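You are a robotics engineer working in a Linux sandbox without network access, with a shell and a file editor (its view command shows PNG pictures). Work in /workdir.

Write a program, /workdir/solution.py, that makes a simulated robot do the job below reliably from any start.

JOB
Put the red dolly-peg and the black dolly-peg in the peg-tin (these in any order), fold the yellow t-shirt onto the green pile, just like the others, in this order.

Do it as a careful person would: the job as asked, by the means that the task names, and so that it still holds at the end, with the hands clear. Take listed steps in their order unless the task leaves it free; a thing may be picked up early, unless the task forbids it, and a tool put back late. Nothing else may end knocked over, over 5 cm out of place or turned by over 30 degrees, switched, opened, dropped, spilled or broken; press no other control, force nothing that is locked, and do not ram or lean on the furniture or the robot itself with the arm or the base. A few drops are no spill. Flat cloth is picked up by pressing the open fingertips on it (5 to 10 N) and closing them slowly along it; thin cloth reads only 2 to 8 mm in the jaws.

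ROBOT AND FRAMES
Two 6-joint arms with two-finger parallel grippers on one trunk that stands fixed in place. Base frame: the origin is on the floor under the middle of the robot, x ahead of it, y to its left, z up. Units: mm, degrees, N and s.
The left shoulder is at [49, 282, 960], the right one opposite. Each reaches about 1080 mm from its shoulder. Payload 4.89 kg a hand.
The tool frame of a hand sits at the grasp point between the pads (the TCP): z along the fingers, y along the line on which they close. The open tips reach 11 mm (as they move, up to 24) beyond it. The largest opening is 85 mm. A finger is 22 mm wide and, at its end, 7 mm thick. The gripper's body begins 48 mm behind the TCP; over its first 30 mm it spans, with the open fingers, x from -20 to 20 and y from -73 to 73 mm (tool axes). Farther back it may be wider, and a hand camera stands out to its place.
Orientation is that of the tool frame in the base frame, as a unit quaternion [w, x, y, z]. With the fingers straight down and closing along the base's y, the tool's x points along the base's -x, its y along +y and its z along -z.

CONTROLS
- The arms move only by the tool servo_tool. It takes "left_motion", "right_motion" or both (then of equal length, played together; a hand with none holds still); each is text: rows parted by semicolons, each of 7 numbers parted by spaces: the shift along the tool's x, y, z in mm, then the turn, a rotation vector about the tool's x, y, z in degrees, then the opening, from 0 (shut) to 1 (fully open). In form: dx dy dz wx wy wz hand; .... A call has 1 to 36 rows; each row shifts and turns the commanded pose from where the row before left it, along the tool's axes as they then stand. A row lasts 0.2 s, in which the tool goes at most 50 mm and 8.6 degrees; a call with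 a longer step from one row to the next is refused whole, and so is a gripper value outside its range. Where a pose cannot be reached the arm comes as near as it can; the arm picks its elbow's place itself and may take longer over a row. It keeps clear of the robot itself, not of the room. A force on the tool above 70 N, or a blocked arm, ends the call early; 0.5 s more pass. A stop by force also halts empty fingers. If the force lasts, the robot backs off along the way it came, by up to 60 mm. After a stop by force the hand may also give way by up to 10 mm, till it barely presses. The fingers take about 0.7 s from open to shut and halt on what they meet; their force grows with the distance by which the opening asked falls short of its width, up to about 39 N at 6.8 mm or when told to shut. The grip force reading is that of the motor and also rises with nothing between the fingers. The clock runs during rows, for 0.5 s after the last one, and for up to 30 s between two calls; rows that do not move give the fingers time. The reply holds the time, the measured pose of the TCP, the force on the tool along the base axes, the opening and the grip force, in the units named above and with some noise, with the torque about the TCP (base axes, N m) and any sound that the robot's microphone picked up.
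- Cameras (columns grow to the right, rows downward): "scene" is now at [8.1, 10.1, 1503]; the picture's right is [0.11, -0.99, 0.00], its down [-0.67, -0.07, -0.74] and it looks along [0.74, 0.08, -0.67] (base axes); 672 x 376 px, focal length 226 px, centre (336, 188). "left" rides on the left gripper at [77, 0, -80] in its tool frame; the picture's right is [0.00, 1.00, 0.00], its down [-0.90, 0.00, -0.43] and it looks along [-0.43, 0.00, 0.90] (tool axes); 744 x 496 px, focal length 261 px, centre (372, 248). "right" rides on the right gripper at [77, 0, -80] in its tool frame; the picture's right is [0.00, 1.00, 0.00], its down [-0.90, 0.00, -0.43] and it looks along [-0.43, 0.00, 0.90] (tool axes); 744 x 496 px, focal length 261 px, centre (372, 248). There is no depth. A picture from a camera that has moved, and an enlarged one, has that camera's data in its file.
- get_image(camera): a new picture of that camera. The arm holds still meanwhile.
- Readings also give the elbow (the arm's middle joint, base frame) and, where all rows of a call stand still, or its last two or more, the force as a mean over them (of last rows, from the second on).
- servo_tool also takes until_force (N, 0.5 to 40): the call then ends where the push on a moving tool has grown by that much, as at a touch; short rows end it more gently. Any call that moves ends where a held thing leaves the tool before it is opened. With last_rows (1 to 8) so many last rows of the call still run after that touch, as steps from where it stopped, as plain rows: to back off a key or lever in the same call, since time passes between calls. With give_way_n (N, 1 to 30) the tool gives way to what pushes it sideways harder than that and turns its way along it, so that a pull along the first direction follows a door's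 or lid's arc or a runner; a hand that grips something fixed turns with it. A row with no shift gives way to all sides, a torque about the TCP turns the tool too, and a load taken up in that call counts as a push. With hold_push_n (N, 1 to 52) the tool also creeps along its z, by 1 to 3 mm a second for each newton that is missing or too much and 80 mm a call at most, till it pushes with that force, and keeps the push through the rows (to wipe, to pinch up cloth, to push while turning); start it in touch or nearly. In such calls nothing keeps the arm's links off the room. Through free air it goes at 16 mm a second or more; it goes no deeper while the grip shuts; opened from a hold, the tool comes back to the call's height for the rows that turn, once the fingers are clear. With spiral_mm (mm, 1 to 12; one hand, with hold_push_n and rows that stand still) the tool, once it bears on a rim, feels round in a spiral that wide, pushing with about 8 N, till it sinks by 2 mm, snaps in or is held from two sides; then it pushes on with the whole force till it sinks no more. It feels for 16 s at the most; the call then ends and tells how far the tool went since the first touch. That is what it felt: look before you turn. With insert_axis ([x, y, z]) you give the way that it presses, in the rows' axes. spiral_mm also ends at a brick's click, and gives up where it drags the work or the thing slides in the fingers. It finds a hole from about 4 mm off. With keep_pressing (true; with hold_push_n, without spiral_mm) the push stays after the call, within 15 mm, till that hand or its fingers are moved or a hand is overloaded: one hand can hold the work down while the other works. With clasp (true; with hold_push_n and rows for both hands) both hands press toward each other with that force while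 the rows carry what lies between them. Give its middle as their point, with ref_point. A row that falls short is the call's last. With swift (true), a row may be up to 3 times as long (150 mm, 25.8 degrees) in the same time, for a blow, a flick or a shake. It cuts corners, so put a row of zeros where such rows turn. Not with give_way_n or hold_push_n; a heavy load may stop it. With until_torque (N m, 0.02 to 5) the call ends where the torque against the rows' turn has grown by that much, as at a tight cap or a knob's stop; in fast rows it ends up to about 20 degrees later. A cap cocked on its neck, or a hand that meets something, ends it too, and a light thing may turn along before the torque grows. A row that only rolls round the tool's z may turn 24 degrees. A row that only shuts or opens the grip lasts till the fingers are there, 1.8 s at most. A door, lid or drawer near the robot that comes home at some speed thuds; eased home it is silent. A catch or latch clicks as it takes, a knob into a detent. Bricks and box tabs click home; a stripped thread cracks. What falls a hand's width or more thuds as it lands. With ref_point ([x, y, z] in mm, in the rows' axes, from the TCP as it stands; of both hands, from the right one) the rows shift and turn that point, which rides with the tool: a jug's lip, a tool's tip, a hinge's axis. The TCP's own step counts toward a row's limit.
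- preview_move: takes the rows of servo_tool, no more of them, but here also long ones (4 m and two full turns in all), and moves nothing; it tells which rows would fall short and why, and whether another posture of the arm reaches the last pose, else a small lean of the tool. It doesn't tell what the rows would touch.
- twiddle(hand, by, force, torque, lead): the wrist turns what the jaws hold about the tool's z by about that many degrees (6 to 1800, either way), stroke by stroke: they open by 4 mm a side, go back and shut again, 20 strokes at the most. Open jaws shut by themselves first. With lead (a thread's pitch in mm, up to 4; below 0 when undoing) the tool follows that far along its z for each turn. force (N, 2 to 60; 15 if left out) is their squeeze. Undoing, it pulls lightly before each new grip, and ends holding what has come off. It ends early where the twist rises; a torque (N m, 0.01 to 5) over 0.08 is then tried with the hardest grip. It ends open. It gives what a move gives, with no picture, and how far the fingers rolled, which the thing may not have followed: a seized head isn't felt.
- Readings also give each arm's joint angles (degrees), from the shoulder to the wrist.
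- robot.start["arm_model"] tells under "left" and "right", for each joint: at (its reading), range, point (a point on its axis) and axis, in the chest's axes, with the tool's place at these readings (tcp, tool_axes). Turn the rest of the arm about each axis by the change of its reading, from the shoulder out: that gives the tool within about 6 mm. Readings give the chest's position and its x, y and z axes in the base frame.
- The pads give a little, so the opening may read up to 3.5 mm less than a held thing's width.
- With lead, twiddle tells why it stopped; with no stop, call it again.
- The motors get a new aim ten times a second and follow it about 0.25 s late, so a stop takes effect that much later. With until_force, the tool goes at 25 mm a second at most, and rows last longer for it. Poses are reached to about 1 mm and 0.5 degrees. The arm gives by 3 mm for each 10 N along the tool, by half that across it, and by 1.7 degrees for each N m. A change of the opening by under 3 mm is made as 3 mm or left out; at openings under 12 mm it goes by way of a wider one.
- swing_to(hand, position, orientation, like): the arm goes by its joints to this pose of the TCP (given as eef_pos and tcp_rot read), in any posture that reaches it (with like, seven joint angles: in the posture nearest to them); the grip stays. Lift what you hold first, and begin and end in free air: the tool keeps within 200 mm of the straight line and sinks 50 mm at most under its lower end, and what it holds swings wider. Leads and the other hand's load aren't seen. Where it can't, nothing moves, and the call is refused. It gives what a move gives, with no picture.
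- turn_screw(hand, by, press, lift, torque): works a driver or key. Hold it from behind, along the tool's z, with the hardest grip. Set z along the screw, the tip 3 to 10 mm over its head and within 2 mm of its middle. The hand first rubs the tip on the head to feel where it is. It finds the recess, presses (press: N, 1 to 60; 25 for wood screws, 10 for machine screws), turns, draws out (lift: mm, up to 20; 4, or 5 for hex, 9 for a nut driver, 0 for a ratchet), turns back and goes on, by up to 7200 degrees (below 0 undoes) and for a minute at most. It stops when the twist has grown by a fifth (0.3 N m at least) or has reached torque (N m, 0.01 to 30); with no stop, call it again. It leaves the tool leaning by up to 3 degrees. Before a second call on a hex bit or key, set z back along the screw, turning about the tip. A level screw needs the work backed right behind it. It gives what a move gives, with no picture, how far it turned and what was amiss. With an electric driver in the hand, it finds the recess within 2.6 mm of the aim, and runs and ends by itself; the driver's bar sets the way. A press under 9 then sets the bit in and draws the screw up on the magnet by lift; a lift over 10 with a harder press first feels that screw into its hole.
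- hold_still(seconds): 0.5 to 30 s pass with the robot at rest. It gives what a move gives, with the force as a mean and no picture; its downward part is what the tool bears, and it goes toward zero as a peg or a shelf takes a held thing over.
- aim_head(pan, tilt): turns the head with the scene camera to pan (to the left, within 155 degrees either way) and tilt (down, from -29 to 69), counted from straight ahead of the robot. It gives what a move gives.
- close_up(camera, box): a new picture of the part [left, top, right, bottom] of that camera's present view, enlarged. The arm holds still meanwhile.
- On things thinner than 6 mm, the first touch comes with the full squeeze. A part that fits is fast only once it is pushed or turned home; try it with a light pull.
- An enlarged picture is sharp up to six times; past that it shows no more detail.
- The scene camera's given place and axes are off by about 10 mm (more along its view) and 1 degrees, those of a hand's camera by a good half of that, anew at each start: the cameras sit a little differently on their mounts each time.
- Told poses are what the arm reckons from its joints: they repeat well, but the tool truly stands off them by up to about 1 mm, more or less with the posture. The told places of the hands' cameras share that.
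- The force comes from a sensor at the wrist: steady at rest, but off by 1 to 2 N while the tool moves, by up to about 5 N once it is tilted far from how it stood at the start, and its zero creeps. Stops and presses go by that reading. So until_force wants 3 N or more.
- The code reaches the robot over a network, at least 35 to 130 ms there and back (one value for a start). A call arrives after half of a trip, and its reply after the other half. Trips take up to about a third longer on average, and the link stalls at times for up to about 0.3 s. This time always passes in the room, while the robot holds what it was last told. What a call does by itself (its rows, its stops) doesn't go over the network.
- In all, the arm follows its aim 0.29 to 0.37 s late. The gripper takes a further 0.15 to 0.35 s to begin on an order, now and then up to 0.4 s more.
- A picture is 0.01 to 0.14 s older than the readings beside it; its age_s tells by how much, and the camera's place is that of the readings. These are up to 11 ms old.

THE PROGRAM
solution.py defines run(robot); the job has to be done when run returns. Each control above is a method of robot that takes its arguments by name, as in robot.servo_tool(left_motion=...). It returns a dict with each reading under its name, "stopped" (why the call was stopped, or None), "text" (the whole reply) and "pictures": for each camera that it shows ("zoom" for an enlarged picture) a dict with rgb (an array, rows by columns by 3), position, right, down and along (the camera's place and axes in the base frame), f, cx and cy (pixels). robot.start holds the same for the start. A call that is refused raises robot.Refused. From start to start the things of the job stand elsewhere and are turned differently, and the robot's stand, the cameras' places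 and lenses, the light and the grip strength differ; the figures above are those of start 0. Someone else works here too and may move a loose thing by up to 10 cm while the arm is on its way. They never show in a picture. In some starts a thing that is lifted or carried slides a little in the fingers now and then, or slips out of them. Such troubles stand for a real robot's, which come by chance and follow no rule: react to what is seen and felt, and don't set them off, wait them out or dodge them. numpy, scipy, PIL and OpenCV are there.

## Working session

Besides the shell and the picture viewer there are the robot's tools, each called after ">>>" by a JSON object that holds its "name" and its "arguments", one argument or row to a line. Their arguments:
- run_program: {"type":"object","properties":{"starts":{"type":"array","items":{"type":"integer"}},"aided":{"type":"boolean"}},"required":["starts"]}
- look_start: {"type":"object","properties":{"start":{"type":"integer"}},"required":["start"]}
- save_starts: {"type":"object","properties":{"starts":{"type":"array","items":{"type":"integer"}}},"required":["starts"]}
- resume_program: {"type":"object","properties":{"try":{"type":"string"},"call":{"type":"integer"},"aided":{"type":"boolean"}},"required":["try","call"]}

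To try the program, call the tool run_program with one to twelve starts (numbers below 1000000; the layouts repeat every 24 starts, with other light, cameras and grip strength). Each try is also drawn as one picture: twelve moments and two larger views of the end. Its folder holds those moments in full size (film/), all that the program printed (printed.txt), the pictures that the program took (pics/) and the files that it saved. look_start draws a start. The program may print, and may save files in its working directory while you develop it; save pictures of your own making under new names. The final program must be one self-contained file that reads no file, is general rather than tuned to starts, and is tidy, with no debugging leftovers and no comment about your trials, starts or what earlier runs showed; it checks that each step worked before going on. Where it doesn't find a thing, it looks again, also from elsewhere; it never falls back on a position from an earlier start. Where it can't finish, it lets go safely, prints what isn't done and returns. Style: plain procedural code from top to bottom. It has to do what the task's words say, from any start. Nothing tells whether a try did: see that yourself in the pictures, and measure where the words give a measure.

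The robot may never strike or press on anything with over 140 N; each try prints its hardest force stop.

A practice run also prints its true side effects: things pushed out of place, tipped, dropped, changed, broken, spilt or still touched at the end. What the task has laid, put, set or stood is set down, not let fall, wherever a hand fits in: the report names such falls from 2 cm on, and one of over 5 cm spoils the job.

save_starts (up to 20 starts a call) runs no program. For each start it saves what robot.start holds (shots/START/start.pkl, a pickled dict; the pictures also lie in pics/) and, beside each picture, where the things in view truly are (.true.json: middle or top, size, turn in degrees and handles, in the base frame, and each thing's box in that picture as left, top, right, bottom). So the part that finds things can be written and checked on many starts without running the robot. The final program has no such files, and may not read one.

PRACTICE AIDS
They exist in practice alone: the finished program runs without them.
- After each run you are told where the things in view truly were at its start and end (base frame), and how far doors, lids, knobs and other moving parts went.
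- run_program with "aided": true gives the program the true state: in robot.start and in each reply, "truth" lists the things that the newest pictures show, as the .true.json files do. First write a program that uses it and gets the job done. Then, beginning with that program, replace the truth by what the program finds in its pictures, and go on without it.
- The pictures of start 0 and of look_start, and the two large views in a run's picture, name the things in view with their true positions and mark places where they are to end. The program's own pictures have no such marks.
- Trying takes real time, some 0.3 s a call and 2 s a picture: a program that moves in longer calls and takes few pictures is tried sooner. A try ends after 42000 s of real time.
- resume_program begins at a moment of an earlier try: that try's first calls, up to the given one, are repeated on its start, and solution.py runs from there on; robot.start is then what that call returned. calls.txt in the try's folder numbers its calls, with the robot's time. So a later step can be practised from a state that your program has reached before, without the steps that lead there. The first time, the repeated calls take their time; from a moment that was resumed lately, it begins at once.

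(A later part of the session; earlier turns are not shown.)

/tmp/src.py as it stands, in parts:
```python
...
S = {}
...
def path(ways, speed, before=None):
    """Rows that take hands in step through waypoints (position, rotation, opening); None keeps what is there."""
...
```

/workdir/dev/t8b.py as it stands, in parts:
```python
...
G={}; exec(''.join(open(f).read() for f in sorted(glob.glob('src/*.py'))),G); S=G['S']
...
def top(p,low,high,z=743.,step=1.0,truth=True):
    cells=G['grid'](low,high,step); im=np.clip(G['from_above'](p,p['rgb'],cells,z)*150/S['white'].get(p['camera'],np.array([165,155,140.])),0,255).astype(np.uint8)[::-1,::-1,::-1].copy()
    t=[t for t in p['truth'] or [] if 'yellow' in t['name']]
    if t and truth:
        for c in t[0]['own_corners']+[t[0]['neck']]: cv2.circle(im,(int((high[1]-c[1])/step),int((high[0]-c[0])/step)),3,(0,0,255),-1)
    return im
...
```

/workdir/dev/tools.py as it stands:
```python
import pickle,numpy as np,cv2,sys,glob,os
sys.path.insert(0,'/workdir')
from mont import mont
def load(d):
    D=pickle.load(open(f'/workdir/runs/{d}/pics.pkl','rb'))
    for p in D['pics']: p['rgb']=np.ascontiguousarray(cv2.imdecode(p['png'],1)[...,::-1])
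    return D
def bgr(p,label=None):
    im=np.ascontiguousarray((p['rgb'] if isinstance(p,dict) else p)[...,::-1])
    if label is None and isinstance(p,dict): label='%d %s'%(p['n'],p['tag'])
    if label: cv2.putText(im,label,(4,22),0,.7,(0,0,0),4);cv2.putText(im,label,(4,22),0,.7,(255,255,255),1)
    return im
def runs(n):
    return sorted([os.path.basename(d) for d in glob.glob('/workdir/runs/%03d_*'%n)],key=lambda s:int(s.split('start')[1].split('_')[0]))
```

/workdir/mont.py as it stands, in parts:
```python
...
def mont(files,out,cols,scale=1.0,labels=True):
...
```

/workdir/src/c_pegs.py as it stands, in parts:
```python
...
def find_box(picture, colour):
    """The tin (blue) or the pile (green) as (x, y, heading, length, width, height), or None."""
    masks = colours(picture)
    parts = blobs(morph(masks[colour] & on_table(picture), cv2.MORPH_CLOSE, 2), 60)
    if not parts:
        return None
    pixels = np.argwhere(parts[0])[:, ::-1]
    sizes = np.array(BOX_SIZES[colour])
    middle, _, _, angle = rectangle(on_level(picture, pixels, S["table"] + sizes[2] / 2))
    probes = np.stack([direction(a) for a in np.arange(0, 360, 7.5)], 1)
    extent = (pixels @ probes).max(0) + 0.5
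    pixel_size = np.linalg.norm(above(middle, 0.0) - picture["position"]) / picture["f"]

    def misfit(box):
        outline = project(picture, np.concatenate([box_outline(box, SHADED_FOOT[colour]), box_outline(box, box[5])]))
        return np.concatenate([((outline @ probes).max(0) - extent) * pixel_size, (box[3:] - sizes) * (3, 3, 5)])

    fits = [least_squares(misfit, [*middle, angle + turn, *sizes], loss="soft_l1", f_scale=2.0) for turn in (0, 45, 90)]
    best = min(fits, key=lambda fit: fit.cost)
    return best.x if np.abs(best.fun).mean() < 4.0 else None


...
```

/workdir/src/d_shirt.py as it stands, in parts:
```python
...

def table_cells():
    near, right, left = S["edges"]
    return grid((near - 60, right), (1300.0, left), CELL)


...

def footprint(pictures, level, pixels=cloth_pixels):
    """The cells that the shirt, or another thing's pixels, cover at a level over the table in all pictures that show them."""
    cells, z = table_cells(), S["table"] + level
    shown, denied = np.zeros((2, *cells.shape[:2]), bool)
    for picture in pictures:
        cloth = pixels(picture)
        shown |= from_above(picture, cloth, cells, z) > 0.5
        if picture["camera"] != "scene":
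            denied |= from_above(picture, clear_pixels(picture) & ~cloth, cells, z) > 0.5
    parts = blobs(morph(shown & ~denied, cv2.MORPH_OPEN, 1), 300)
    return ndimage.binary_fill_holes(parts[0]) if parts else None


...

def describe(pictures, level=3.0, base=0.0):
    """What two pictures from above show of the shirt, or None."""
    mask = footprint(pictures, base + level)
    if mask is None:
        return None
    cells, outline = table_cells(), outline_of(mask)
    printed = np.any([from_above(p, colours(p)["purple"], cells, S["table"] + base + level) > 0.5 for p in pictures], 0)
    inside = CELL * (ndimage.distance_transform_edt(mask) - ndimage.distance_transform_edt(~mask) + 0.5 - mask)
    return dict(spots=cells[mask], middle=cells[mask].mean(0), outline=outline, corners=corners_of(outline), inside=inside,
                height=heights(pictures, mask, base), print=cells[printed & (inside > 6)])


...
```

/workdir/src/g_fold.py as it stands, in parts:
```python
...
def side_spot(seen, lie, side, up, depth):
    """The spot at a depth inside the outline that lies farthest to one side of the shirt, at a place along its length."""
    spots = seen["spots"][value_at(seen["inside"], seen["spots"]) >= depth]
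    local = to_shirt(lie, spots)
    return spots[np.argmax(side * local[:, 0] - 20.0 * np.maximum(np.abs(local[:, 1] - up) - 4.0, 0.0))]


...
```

>>> {"name": "run_program", "arguments": {
  "starts": [121,123,124,125,128,130,131,134,135,137,138,142]
}}

```text
start 121: the program ran to its end; ended at 393 s after 195 calls; force stops 0; side effects: none; picture: runs/018_start121/film.png
truly, at the start (base frame, mm): red dolly-peg middle [721.0, 0.0, 748.0], turned 8.0 degrees; peg tin top [1100.0, -369.0, 744.0], turned -96.0 degrees; black dolly-peg middle [698.0, -199.0, 748.0], turned -150.0 degrees; yellow harvest t-shirt middle [828.0, 282.0, 766.0], its own corners (two of the hem, then the upper outer ends) [[847.0, 281.0, 741.0], [797.0, 325.0, 741.0], [765.0, 353.0, 745.0], [913.0, 232.0, 741.0]], the middle of its top edge [792.0, 391.0, 741.0], 24% lying open; folded harvest t-shirt middle [785.0, -456.0, 771.0], turned -75.0 degrees; folded harvest t-shirt middle [784.0, -447.0, 750.0], turned -77.0 degrees
truly, at the end (base frame, mm): red dolly-peg middle [1100.0, -387.0, 752.0], turned 54.0 degrees; peg tin top [1100.0, -369.0, 744.0], turned -96.0 degrees; black dolly-peg middle [1099.0, -350.0, 752.0], turned -123.0 degrees; yellow harvest t-shirt middle [759.0, -458.0, 795.0], its own corners (two of the hem, then the upper outer ends) [[821.0, -399.0, 790.0], [843.0, -448.0, 798.0], [790.0, -494.0, 790.0], [749.0, -403.0, 790.0]], the middle of its top edge [866.0, -424.0, 783.0], 30% lying open

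start 123: the program ran to its end; ended at 428 s after 216 calls; force stops 0; side effects: none; picture: runs/018_start123/film.png
truly, at the start (base frame, mm): red dolly-peg middle [721.0, 126.0, 748.0], turned -114.0 degrees; peg tin top [1072.0, -287.0, 744.0], turned -92.0 degrees; black dolly-peg middle [830.0, 236.0, 748.0], turned 10.0 degrees; yellow harvest t-shirt middle [795.0, 479.0, 766.0], its own corners (two of the hem, then the upper outer ends) [[812.0, 472.0, 741.0], [778.0, 529.0, 741.0], [756.0, 565.0, 745.0], [861.0, 406.0, 741.0]], the middle of its top edge [793.0, 594.0, 741.0], 24% lying open; folded harvest t-shirt middle [778.0, -295.0, 771.0], turned -95.0 degrees; folded harvest t-shirt middle [776.0, -296.0, 750.0], turned -98.0 degrees
truly, at the end (base frame, mm): red dolly-peg middle [1079.0, -297.0, 752.0], turned -116.0 degrees; peg tin top [1072.0, -287.0, 744.0], turned -92.0 degrees; black dolly-peg middle [1070.0, -265.0, 752.0], turned -116.0 degrees; yellow harvest t-shirt middle [748.0, -301.0, 794.0], its own corners (two of the hem, then the upper outer ends) [[844.0, -274.0, 791.0], [832.0, -339.0, 793.0], [734.0, -354.0, 797.0], [772.0, -253.0, 789.0]], the middle of its top edge [861.0, -308.0, 783.0], 30% lying open

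start 124: the program ran to its end; ended at 417 s after 205 calls; force stops 0; side effects: none; picture: runs/018_start124/film.png
truly, at the start (base frame, mm): red dolly-peg middle [839.0, 117.0, 748.0], turned 92.0 degrees; peg tin top [1008.0, -269.0, 744.0], turned -89.0 degrees; black dolly-peg middle [794.0, -55.0, 748.0], turned -159.0 degrees; yellow harvest t-shirt middle [794.0, 374.0, 766.0], its own corners (two of the hem, then the upper outer ends) [[811.0, 366.0, 741.0], [782.0, 426.0, 741.0], [763.0, 464.0, 745.0], [854.0, 296.0, 741.0]], the middle of its top edge [802.0, 489.0, 741.0], 24% lying open; folded harvest t-shirt middle [795.0, -330.0, 771.0], turned -91.0 degrees; folded harvest t-shirt middle [793.0, -329.0, 750.0], turned -94.0 degrees
truly, at the end (base frame, mm): red dolly-peg middle [1018.0, -256.0, 752.0], turned 69.0 degrees; peg tin top [1008.0, -269.0, 744.0], turned -89.0 degrees; black dolly-peg middle [1000.0, -239.0, 752.0], turned 69.0 degrees; yellow harvest t-shirt middle [773.0, -329.0, 795.0], its own corners (two of the hem, then the upper outer ends) [[854.0, -303.0, 794.0], [849.0, -338.0, 792.0], [793.0, -389.0, 791.0], [801.0, -271.0, 791.0]], the middle of its top edge [883.0, -324.0, 783.0], 29% lying open

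start 125: the program ran to its end; ended at 385 s after 190 calls; force stops 0; side effects: none; picture: runs/018_start125/film.png
truly, at the start (base frame, mm): red dolly-peg middle [873.0, -181.0, 748.0], turned 52.0 degrees; peg tin top [1092.0, -479.0, 744.0], turned -109.0 degrees; black dolly-peg middle [688.0, 98.0, 748.0], turned 12.0 degrees; yellow harvest t-shirt middle [762.0, 218.0, 766.0], its own corners (two of the hem, then the upper outer ends) [[776.0, 205.0, 741.0], [767.0, 272.0, 741.0], [761.0, 313.0, 745.0], [795.0, 125.0, 741.0]], the middle of its top edge [807.0, 325.0, 741.0], 24% lying open
truly, at the end (base frame, mm): red dolly-peg middle [1093.0, -498.0, 752.0], turned 44.0 degrees; peg tin top [1092.0, -479.0, 744.0], turned -109.0 degrees; black dolly-peg middle [1096.0, -460.0, 752.0], turned 48.0 degrees; yellow harvest t-shirt middle [820.0, -492.0, 796.0], its own corners (two of the hem, then the upper outer ends) [[899.0, -441.0, 799.0], [908.0, -484.0, 798.0], [858.0, -544.0, 791.0], [807.0, -436.0, 790.0]], the middle of its top edge [918.0, -457.0, 785.0], 27% lying open

start 128: the program ran to its end; ended at 387 s after 196 calls; force stops 0; side effects: none; picture: runs/018_start128/film.png
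truly, at the start (base frame, mm): red dolly-peg middle [761.0, 11.0, 748.0], turned -7.0 degrees; peg tin top [1021.0, -360.0, 744.0], turned -118.0 degrees; black dolly-peg middle [756.0, -79.0, 748.0], turned -66.0 degrees; yellow harvest t-shirt middle [780.0, 279.0, 766.0], its own corners (two of the hem, then the upper outer ends) [[799.0, 274.0, 741.0], [758.0, 327.0, 741.0], [732.0, 360.0, 745.0], [854.0, 213.0, 741.0]], the middle of its top edge [766.0, 393.0, 741.0], 24% lying open; folded harvest t-shirt middle [777.0, -416.0, 771.0], turned -87.0 degrees; folded harvest t-shirt middle [776.0, -412.0, 750.0], turned -90.0 degrees
truly, at the end (base frame, mm): red dolly-peg middle [1034.0, -378.0, 752.0], turned -136.0 degrees; peg tin top [1021.0, -360.0, 744.0], turned -118.0 degrees; black dolly-peg middle [1019.0, -348.0, 752.0], turned 48.0 degrees; yellow harvest t-shirt middle [760.0, -417.0, 795.0], its own corners (two of the hem, then the upper outer ends) [[845.0, -380.0, 794.0], [845.0, -437.0, 792.0], [774.0, -462.0, 790.0], [780.0, -367.0, 790.0]], the middle of its top edge [874.0, -413.0, 783.0], 29% lying open

start 130: the program ran to its end; ended at 438 s after 214 calls; force stops 0; side effects: none; picture: runs/018_start130/film.png
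truly, at the start (base frame, mm): red dolly-peg middle [708.0, 195.0, 748.0], turned 50.0 degrees; peg tin top [1075.0, -369.0, 744.0], turned -120.0 degrees; black dolly-peg middle [697.0, -20.0, 748.0], turned 132.0 degrees; yellow harvest t-shirt middle [888.0, 307.0, 766.0], its own corners (two of the hem, then the upper outer ends) [[905.0, 300.0, 741.0], [874.0, 359.0, 741.0], [853.0, 396.0, 745.0], [951.0, 231.0, 741.0]], the middle of its top edge [892.0, 422.0, 741.0], 24% lying open; folded harvest t-shirt middle [784.0, -365.0, 771.0], turned -120.0 degrees; folded harvest t-shirt middle [782.0, -357.0, 750.0], turned -122.0 degrees
truly, at the end (base frame, mm): red dolly-peg middle [1088.0, -382.0, 752.0], turned 48.0 degrees; peg tin top [1075.0, -369.0, 744.0], turned -120.0 degrees; black dolly-peg middle [1072.0, -373.0, 752.0], turned -134.0 degrees; yellow harvest t-shirt middle [775.0, -364.0, 795.0], its own corners (two of the hem, then the upper outer ends) [[859.0, -381.0, 796.0], [833.0, -424.0, 797.0], [776.0, -391.0, 789.0], [816.0, -301.0, 790.0]], the middle of its top edge [874.0, -404.0, 783.0], 28% lying open

start 131: the program ran to its end; ended at 847 s after 407 calls; force stops 0; side effects: none; picture: runs/018_start131/film.png
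truly, at the start (base frame, mm): red dolly-peg middle [716.0, 57.0, 748.0], turned 123.0 degrees; peg tin top [1030.0, -445.0, 744.0], turned -123.0 degrees; black dolly-peg middle [650.0, -22.0, 748.0], turned 82.0 degrees; yellow harvest t-shirt middle [851.0, 279.0, 766.0], its own corners (two of the hem, then the upper outer ends) [[866.0, 268.0, 741.0], [849.0, 333.0, 741.0], [838.0, 373.0, 745.0], [893.0, 190.0, 741.0]], the middle of its top edge [882.0, 390.0, 741.0], 24% lying open; folded harvest t-shirt middle [761.0, -395.0, 771.0], turned -88.0 degrees; folded harvest t-shirt middle [760.0, -391.0, 750.0], turned -91.0 degrees
truly, at the end (base frame, mm): red dolly-peg middle [1033.0, -468.0, 752.0], turned -144.0 degrees; peg tin top [1030.0, -445.0, 744.0], turned -123.0 degrees; black dolly-peg middle [1036.0, -426.0, 752.0], turned 39.0 degrees; yellow harvest t-shirt middle [737.0, -396.0, 795.0], its own corners (two of the hem, then the upper outer ends) [[830.0, -373.0, 795.0], [822.0, -417.0, 799.0], [766.0, -461.0, 792.0], [735.0, -333.0, 792.0]], the middle of its top edge [837.0, -391.0, 785.0], 27% lying open

start 134: the program ran to its end; ended at 414 s after 206 calls; force stops 0; side effects: none; picture: runs/018_start134/film.png
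truly, at the start (base frame, mm): red dolly-peg middle [680.0, -19.0, 748.0], turned 44.0 degrees; black dolly-peg middle [874.0, 99.0, 748.0], turned 173.0 degrees; yellow harvest t-shirt middle [846.0, 325.0, 766.0], its own corners (two of the hem, then the upper outer ends) [[865.0, 323.0, 741.0], [818.0, 371.0, 741.0], [788.0, 401.0, 745.0], [927.0, 269.0, 741.0]], the middle of its top edge [818.0, 437.0, 741.0], 24% lying open; folded harvest t-shirt middle [810.0, -375.0, 771.0], turned -81.0 degrees
truly, at the end (base frame, mm): red dolly-peg middle [1074.0, -354.0, 752.0], turned 40.0 degrees; peg tin top [1071.0, -335.0, 744.0], turned -117.0 degrees; black dolly-peg middle [1069.0, -337.0, 752.0], turned -142.0 degrees; yellow harvest t-shirt middle [800.0, -375.0, 795.0], its own corners (two of the hem, then the upper outer ends) [[863.0, -323.0, 797.0], [876.0, -383.0, 791.0], [825.0, -403.0, 798.0], [806.0, -326.0, 790.0]], the middle of its top edge [917.0, -342.0, 783.0], 31% lying open

start 135: the program ran to its end; ended at 385 s after 197 calls; force stops 0; side effects: none; picture: runs/018_start135/film.png
truly, at the start (base frame, mm): red dolly-peg middle [748.0, -10.0, 748.0], turned 164.0 degrees; peg tin top [1037.0, -271.0, 744.0], turned -92.0 degrees; black dolly-peg middle [759.0, 87.0, 748.0], turned 16.0 degrees; yellow harvest t-shirt middle [759.0, 292.0, 766.0], its own corners (two of the hem, then the upper outer ends) [[776.0, 282.0, 741.0], [752.0, 345.0, 741.0], [737.0, 384.0, 745.0], [812.0, 208.0, 741.0]], the middle of its top edge [779.0, 405.0, 741.0], 24% lying open
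truly, at the end (base frame, mm): red dolly-peg middle [1057.0, -284.0, 752.0], turned -93.0 degrees; peg tin top [1037.0, -271.0, 744.0], turned -92.0 degrees; black dolly-peg middle [1037.0, -281.0, 752.0], turned 90.0 degrees; yellow harvest t-shirt middle [772.0, -422.0, 795.0], its own corners (two of the hem, then the upper outer ends) [[861.0, -418.0, 795.0], [831.0, -474.0, 790.0], [782.0, -464.0, 791.0], [824.0, -383.0, 790.0]], the middle of its top edge [874.0, -479.0, 782.0], 30% lying open

start 137: the program ran to its end; ended at 406 s after 197 calls; force stops 0; side effects: none; picture: runs/018_start137/film.png
truly, at the start (base frame, mm): red dolly-peg middle [694.0, -8.0, 748.0], turned -104.0 degrees; peg tin top [1087.0, -439.0, 744.0], turned -123.0 degrees; black dolly-peg middle [815.0, -27.0, 748.0], turned 138.0 degrees; yellow harvest t-shirt middle [846.0, 209.0, 766.0], its own corners (two of the hem, then the upper outer ends) [[862.0, 200.0, 741.0], [837.0, 261.0, 741.0], [821.0, 300.0, 745.0], [901.0, 126.0, 741.0]], the middle of its top edge [862.0, 323.0, 741.0], 24% lying open; folded harvest t-shirt middle [793.0, -445.0, 771.0], turned -102.0 degrees; folded harvest t-shirt middle [791.0, -444.0, 750.0], turned -104.0 degrees
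truly, at the end (base frame, mm): red dolly-peg middle [1094.0, -462.0, 752.0], turned 55.0 degrees; peg tin top [1087.0, -439.0, 744.0], turned -123.0 degrees; black dolly-peg middle [1079.0, -449.0, 752.0], turned 57.0 degrees; yellow harvest t-shirt middle [768.0, -431.0, 794.0], its own corners (two of the hem, then the upper outer ends) [[866.0, -418.0, 791.0], [842.0, -476.0, 791.0], [770.0, -483.0, 790.0], [802.0, -385.0, 790.0]], the middle of its top edge [873.0, -465.0, 783.0], 29% lying open

start 138: the program ran to its end; ended at 407 s after 198 calls; force stops 0; side effects: none; picture: runs/018_start138/film.png
truly, at the start (base frame, mm): red dolly-peg middle [755.0, -223.0, 748.0], turned -153.0 degrees; peg tin top [1066.0, -349.0, 744.0], turned -73.0 degrees; black dolly-peg middle [713.0, 108.0, 748.0], turned -172.0 degrees; yellow harvest t-shirt middle [835.0, 294.0, 766.0], its own corners (two of the hem, then the upper outer ends) [[854.0, 293.0, 741.0], [806.0, 339.0, 741.0], [775.0, 367.0, 745.0], [919.0, 241.0, 741.0]], the middle of its top edge [804.0, 405.0, 741.0], 24% lying open; folded harvest t-shirt middle [760.0, -511.0, 771.0], turned -88.0 degrees; folded harvest t-shirt middle [759.0, -507.0, 750.0], turned -91.0 degrees
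truly, at the end (base frame, mm): red dolly-peg middle [1082.0, -330.0, 752.0], turned 107.0 degrees; peg tin top [1066.0, -349.0, 744.0], turned -73.0 degrees; black dolly-peg middle [1067.0, -352.0, 752.0], turned 108.0 degrees; yellow harvest t-shirt middle [732.0, -508.0, 795.0], its own corners (two of the hem, then the upper outer ends) [[814.0, -479.0, 796.0], [807.0, -526.0, 792.0], [753.0, -543.0, 790.0], [738.0, -447.0, 790.0]], the middle of its top edge [849.0, -506.0, 783.0], 30% lying open; folded harvest t-shirt middle [743.0, -506.0, 771.0], turned -90.0 degrees; folded harvest t-shirt middle [747.0, -509.0, 750.0], turned -91.0 degrees

start 142: the program ran to its end; ended at 423 s after 211 calls; force stops 0; side effects: none; picture: runs/018_start142/film.png
truly, at the start (base frame, mm): red dolly-peg middle [847.0, 186.0, 748.0], turned 1.0 degrees; black dolly-peg middle [707.0, 216.0, 748.0], turned 19.0 degrees; yellow harvest t-shirt middle [848.0, 424.0, 766.0], its own corners (two of the hem, then the upper outer ends) [[864.0, 414.0, 741.0], [840.0, 476.0, 741.0], [825.0, 516.0, 745.0], [900.0, 340.0, 741.0]], the middle of its top edge [867.0, 537.0, 741.0], 24% lying open
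truly, at the end (base frame, mm): red dolly-peg middle [1089.0, -215.0, 752.0], turned 58.0 degrees; peg tin top [1074.0, -191.0, 744.0], turned -95.0 degrees; black dolly-peg middle [1066.0, -214.0, 752.0], turned 60.0 degrees; yellow harvest t-shirt middle [843.0, -248.0, 795.0], its own corners (two of the hem, then the upper outer ends) [[921.0, -242.0, 790.0], [913.0, -292.0, 790.0], [859.0, -320.0, 791.0], [911.0, -218.0, 803.0]], the middle of its top edge [954.0, -268.0, 783.0], 31% lying open
```

```bash
cd /workdir && md5sum solution.py runs/018_start121/solution.py && for d in runs/018_*; do echo "$d: [$(cat $d/printed.txt 2>/dev/null | head -5)] pics $(ls $d/pics | grep -c png)"; done; ls runs/018_start121/pics | grep png | tr '\n' ' '; cat mont.py
```

```text
b6127da1d58caab788dc53d256b11980  solution.py
b6127da1d58caab788dc53d256b11980  runs/018_start121/solution.py
runs/018_start121: [] pics 78
runs/018_start123: [] pics 86
runs/018_start124: [] pics 82
runs/018_start125: [] pics 75
runs/018_start128: [] pics 78
runs/018_start130: [] pics 86
runs/018_start131: [] pics 154
runs/018_start134: [] pics 82
runs/018_start135: [] pics 79
runs/018_start137: [] pics 78
runs/018_start138: [] pics 78
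runs/018_start142: [] pics 84
000_left.png 000_right.png 000_scene.png 003_scene.png 004_zoom.png 007_left.png 008_right.png 012_left.png 013_right.png 016_left.png 017_right.png 021_left.png 022_right.png 025_zoom.png 026_zoom.png 027_zoom.png 029_right.png 037_right.png 045_right.png 046_zoom.png 048_zoom.png 049_zoom.png 052_right.png 059_right.png 067_right.png 068_zoom.png 072_zoom.png 075_left.png 076_right.png 083_zoom.png 086_left.png 087_right.png 093_zoom.png 098_left.png 099_right.png 105_zoom.png 109_left.png 110_right.png 120_zoom.png 124_left.png 125_right.png 132_left.png 133_right.png 141_left.png 142_right.png 149_left.png 150_right.png 157_left.png 158_right.png 161_left.png 162_right.png 166_left.png 167_right.png 172_left.png 173_right.png 178_left.png 179_right.png 183_left.png 184_right.png 187_left.png 188_right.png 193_zoom.png 197_left.png 198_right.png 200_left.png 201_right.png 205_left.png 206_right.png 211_left.png 212_right.png 217_left.png 218_right.png 220_left.png 221_right.png 225_left.png 226_right.png 228_left.png 229_right.png import sys,cv2,numpy as np
def mont(files,out,cols,scale=1.0,labels=True):
    ims=[cv2.imread(f) if isinstance(f,str) else f for f in files]
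    ims=[cv2.resize(i,None,fx=scale,fy=scale,interpolation=cv2.INTER_AREA if scale<1 else cv2.INTER_CUBIC) for i in ims]
    h=max(i.shape[0] for i in ims);w=max(i.shape[1] for i in ims)
    rows=(len(ims)+cols-1)//cols
    M=np.zeros((rows*h,cols*w,3),np.uint8)
    for k,i in enumerate(ims):
        r,c=divmod(k,cols);M[r*h:r*h+i.shape[0],c*w:c*w+i.shape[1]]=i
        if labels and isinstance(files[k],str): cv2.putText(M,files[k][-34:],(c*w+3,r*h+12),0,0.4,(255,255,255),1)
    cv2.imwrite(out,M)
if __name__=='__main__':
    mont(sys.argv[4:],sys.argv[1],int(sys.argv[2]),float(sys.argv[3]))
```

View /workdir/runs/018_start131/film.png

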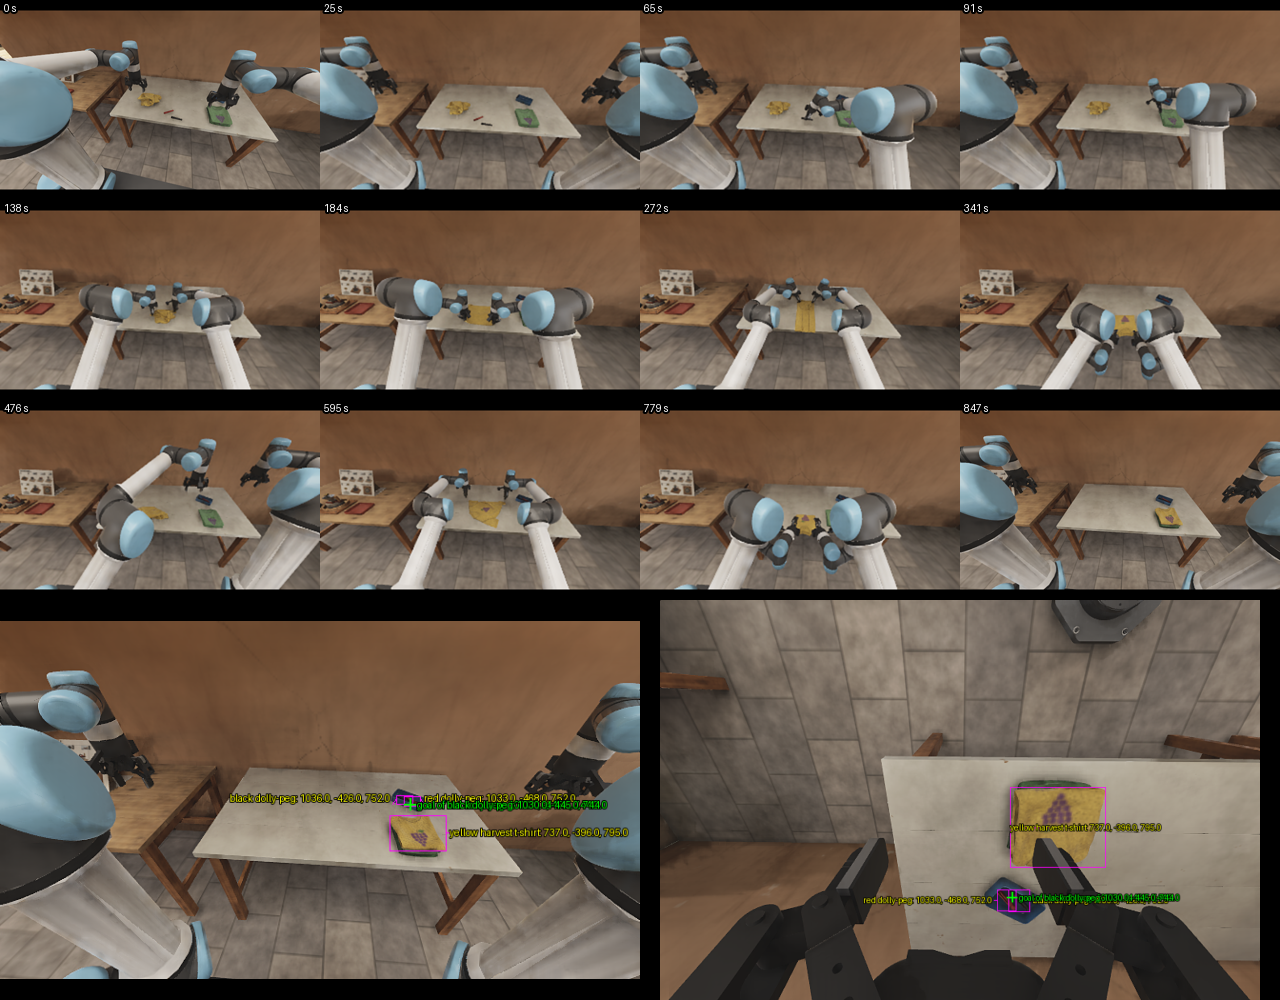

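```bash
cd /workdir && cat > dev/u1.py <<'E'
import sys; sys.path.insert(0,'dev')
from t8b import *
import json,re,multiprocessing as mp
G['say']=G['tag']=G['dev_look']=lambda *a:0
def pics(r):
    out=[]
    for f in sorted(glob.glob(f'runs/{r}/pics/*.png')):
        n,c=os.path.basename(f)[:-4].split('_'); j=json.load(open(f[:-4]+'.json'))
        p={k:np.array(v) if isinstance(v,list) else v for k,v in j.items()}
        p.update(rgb=np.ascontiguousarray(cv2.imread(f)[...,::-1]),n=int(n),kind=c,truth=None,camera=c if c!='zoom' else 'scene' if p['position'][2]>1400 else 'right'); out.append(p)
    return [p for p in out if p['n']]
def prepare(r):
    P=pics(r); S.clear(); S.update(table=740.,covered=False,white={},whole={},mount={c:np.zeros(6) for c in('left','right','scene')})
    f=f'runs/{r}/cal.pkl'
    if os.path.exists(f): S.update(pickle.load(open(f,'rb'))); return P
    whole=P[0]; ps=P[1:10]; S['white']['scene']=G['table_colour'](ps[0]); middle=.5*np.mean(G['table_ends'](whole))
    G['calibrate'](ps); S['edges']=(G['table_front'](ps[1:3],middle),*G['table_ends'](whole))
    S['pile']=G['find_pile'](P[10]); S['tin']=G['find_box'](P[10],'blue')
    pickle.dump({k:S[k] for k in('mount','white','edges','pile','tin')},open(f,'wb')); return P
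def pairs(P): return [(a,b) for a,b in zip(P[10:],P[11:]) if a['kind']=='left' and b['kind']=='right' and b['n']==a['n']+1]
def green_box(pair):
    px=lambda p:G['ndimage'].binary_fill_holes(G['morph'](G['colours'](p)['green'],cv2.MORPH_CLOSE,2))
    m=G['footprint'](pair,S['pile'][5]-4.,px)
    return None if m is None or m.sum()*4<30000 else G['rectangle'](G['outline_of'](m))
if __name__=='__main__':
    def f(r): prepare(r); return r,S['edges'],S['pile'].round()
    with mp.get_context('fork').Pool(2) as p:
        for x in p.map(f,runs(int(sys.argv[1]))): print(*x)
E
time python3 dev/u1.py 18
cat > dev/u2.py <<'E'
from u1 import *
# the yellow outline against the pile as measured just before it was covered
ims=[]
for r in runs(int(sys.argv[1])):
    P=prepare(r); st=pairs(P); boxes=[green_box(s) for s in st]
    lays=[k for k in range(1,len(st)) if boxes[k] is None and boxes[k-1] is not None and abs(G['wrap'](boxes[k-1][3],180))<20 and G['footprint'](st[k],56.) is not None
          and np.linalg.norm(G['table_cells']()[G['footprint'](st[k],56.)].mean(0)-boxes[k-1][0])<40]
    lays=lays or []
    if not lays:
        for k in range(2,len(st)):
            m=G['footprint'](st[k],56.)
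            if boxes[k] is None and m is not None:
                prev=[b for b in boxes[:k] if b is not None]
                if prev and np.linalg.norm(G['table_cells']()[m].mean(0)-prev[-1][0])<40 and not(lays and k-lays[-1]<9): lays.append(k)
    for k in lays:
        b=[b for b in boxes[:k] if b is not None][-1]; lie=[*b[0],180+G['wrap'](b[3],180),0.]
        seen=G['describe'](st[k],14.,42.); loc=G['to_shirt'](lie,seen['outline']); mid=loc[np.abs(loc[:,0])<60]
        print(r,'laid #%d'%st[k][0]['n'],'pile %.0fx%.0f'%b[1:3],'across %.0f %.0f'%(loc[:,0].min(),loc[:,0].max()),'along %.0f (median %.0f) %.0f'%(loc[:,1].min(),np.median(mid[mid[:,1]<0,1]),loc[:,1].max()),'print %.0f'%G['to_shirt'](lie,seen['print'])[:,0].mean())
    seen=G['describe'](st[-1],14.,42.); c,l,w,t=G['rectangle'](seen['outline']); print('      end size %.0f x %.0f  turn %.0f (home %.0f)'%(l,w,t,S['pile'][2]),'h50/90',np.percentile(G['value_at'](seen['height'],seen['spots'][G['value_at'](seen['inside'],seen['spots'])>8]),(50,90)))
    for p in st[-1]:
        im=top(p,c-170,c+169.99,z=786.,step=.85,truth=False); cv2.putText(im,r[4:]+' '+p['camera'],(3,12),0,.45,(0,0,0)); ims.append(im)
mont(ims[:12],'v/a.png',4); mont(ims[12:] or ims,'v/b.png',4)
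E
time python3 dev/u2.py 18
```

```text
018_start121 (np.float64(590.0), np.float64(-805.0), np.float64(600.0)) [ 776. -456.   14.  202.  168.   38.]
018_start123 (np.float64(592.0), np.float64(-610.0), np.float64(805.0)) [ 771. -291.   -5.  200.  171.   40.]
018_start124 (np.float64(592.0), np.float64(-705.0), np.float64(700.0)) [ 787. -328.   -1.  200.  170.   40.]
018_start125 (np.float64(590.0), np.float64(-805.0), np.float64(605.0)) [ 839. -489.   17.  202.  166.   39.]
018_start128 (np.float64(590.0), np.float64(-810.0), np.float64(605.0)) [ 769. -415.    2.  202.  170.   40.]
018_start130 (np.float64(590.0), np.float64(-705.0), np.float64(705.0)) [ 778. -358.  -33.  199.  170.   40.]
018_start131 (np.float64(590.0), np.float64(-805.0), np.float64(600.0)) [ 753. -392.    1.  200.  169.   39.]
018_start134 (np.float64(640.0), np.float64(-755.0), np.float64(650.0)) [ 803. -376.    8.  201.  169.   39.]
018_start135 (np.float64(590.0), np.float64(-705.0), np.float64(705.0)) [ 776. -414.  -19.  197.  171.   40.]
018_start137 (np.float64(590.0), np.float64(-805.0), np.float64(600.0)) [ 784. -441.  -12.  197.  170.   40.]
018_start138 (np.float64(590.0), np.float64(-800.0), np.float64(605.0)) [ 752. -507.    1.  201.  169.   39.]
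018_start142 (np.float64(638.0), np.float64(-660.0), np.float64(750.0)) [ 854. -239.   -7.  198.  170.   40.]
018_start121 laid #197 pile 216x182 across -101 99 along -116 (median -110) 113 print -4
      end size 215 x 195  turn 19 (home 14) h50/90 [26. 28.]
018_start123 laid #225 pile 215x184 across -104 100 along -107 (median -105) 116 print -6
      end size 217 x 201  turn -3 (home -5) h50/90 [24. 28.]
018_start124 laid #208 pile 216x202 across -93 110 along -107 (median -107) 117 print 5
      end size 212 x 197  turn 5 (home -1) h50/90 [24. 28.]
018_start125 laid #191 pile 214x184 across -95 98 along -107 (median -103) 111 print 2
      end size 217 x 191  turn 16 (home 17) h50/90 [26. 32.]
018_start128 laid #197 pile 213x182 across -98 100 along -103 (median -101) 119 print -3
      end size 216 x 195  turn 5 (home 2) h50/90 [24. 28.]
018_start130 laid #212 pile 215x183 across -104 104 along -113 (median -104) 117 print -1
      end size 210 x 194  turn -24 (home -33) h50/90 [26. 30.]
018_start131 laid #208 pile 214x193 across -96 107 along -104 (median -101) 120 print 3
018_start131 laid #423 pile 214x191 across -92 101 along -108 (median -106) 105 print 3
      end size 210 x 195  turn 6 (home 1) h50/90 [26. 30.]
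018_start134 laid #208 pile 214x188 across -99 105 along -111 (median -104) 122 print -0
      end size 218 x 203  turn 15 (home 8) h50/90 [24. 28.]
018_start135 laid #194 pile 213x184 across -99 105 along -106 (median -104) 119 print -0
      end size 212 x 201  turn -23 (home -19) h50/90 [24. 30.]
018_start137 laid #199 pile 213x188 across -92 103 along -106 (median -102) 118 print 8
      end size 215 x 196  turn -13 (home -12) h50/90 [26. 30.]
018_start138 laid #200 pile 214x188 across -97 103 along -113 (median -108) 116 print 5
      end size 220 x 200  turn 1 (home 1) h50/90 [24. 30.]
018_start142 laid #210 pile 215x186 across -101 109 along -107 (median -98) 122 print 2
      end size 218 x 207  turn -9 (home -7) h50/90 [26. 30.]
real	0m57.637s
user	1m49.447s
sys	0m1.448s

real	0m57.257s
user	0m56.895s
sys	0m1.839s
```

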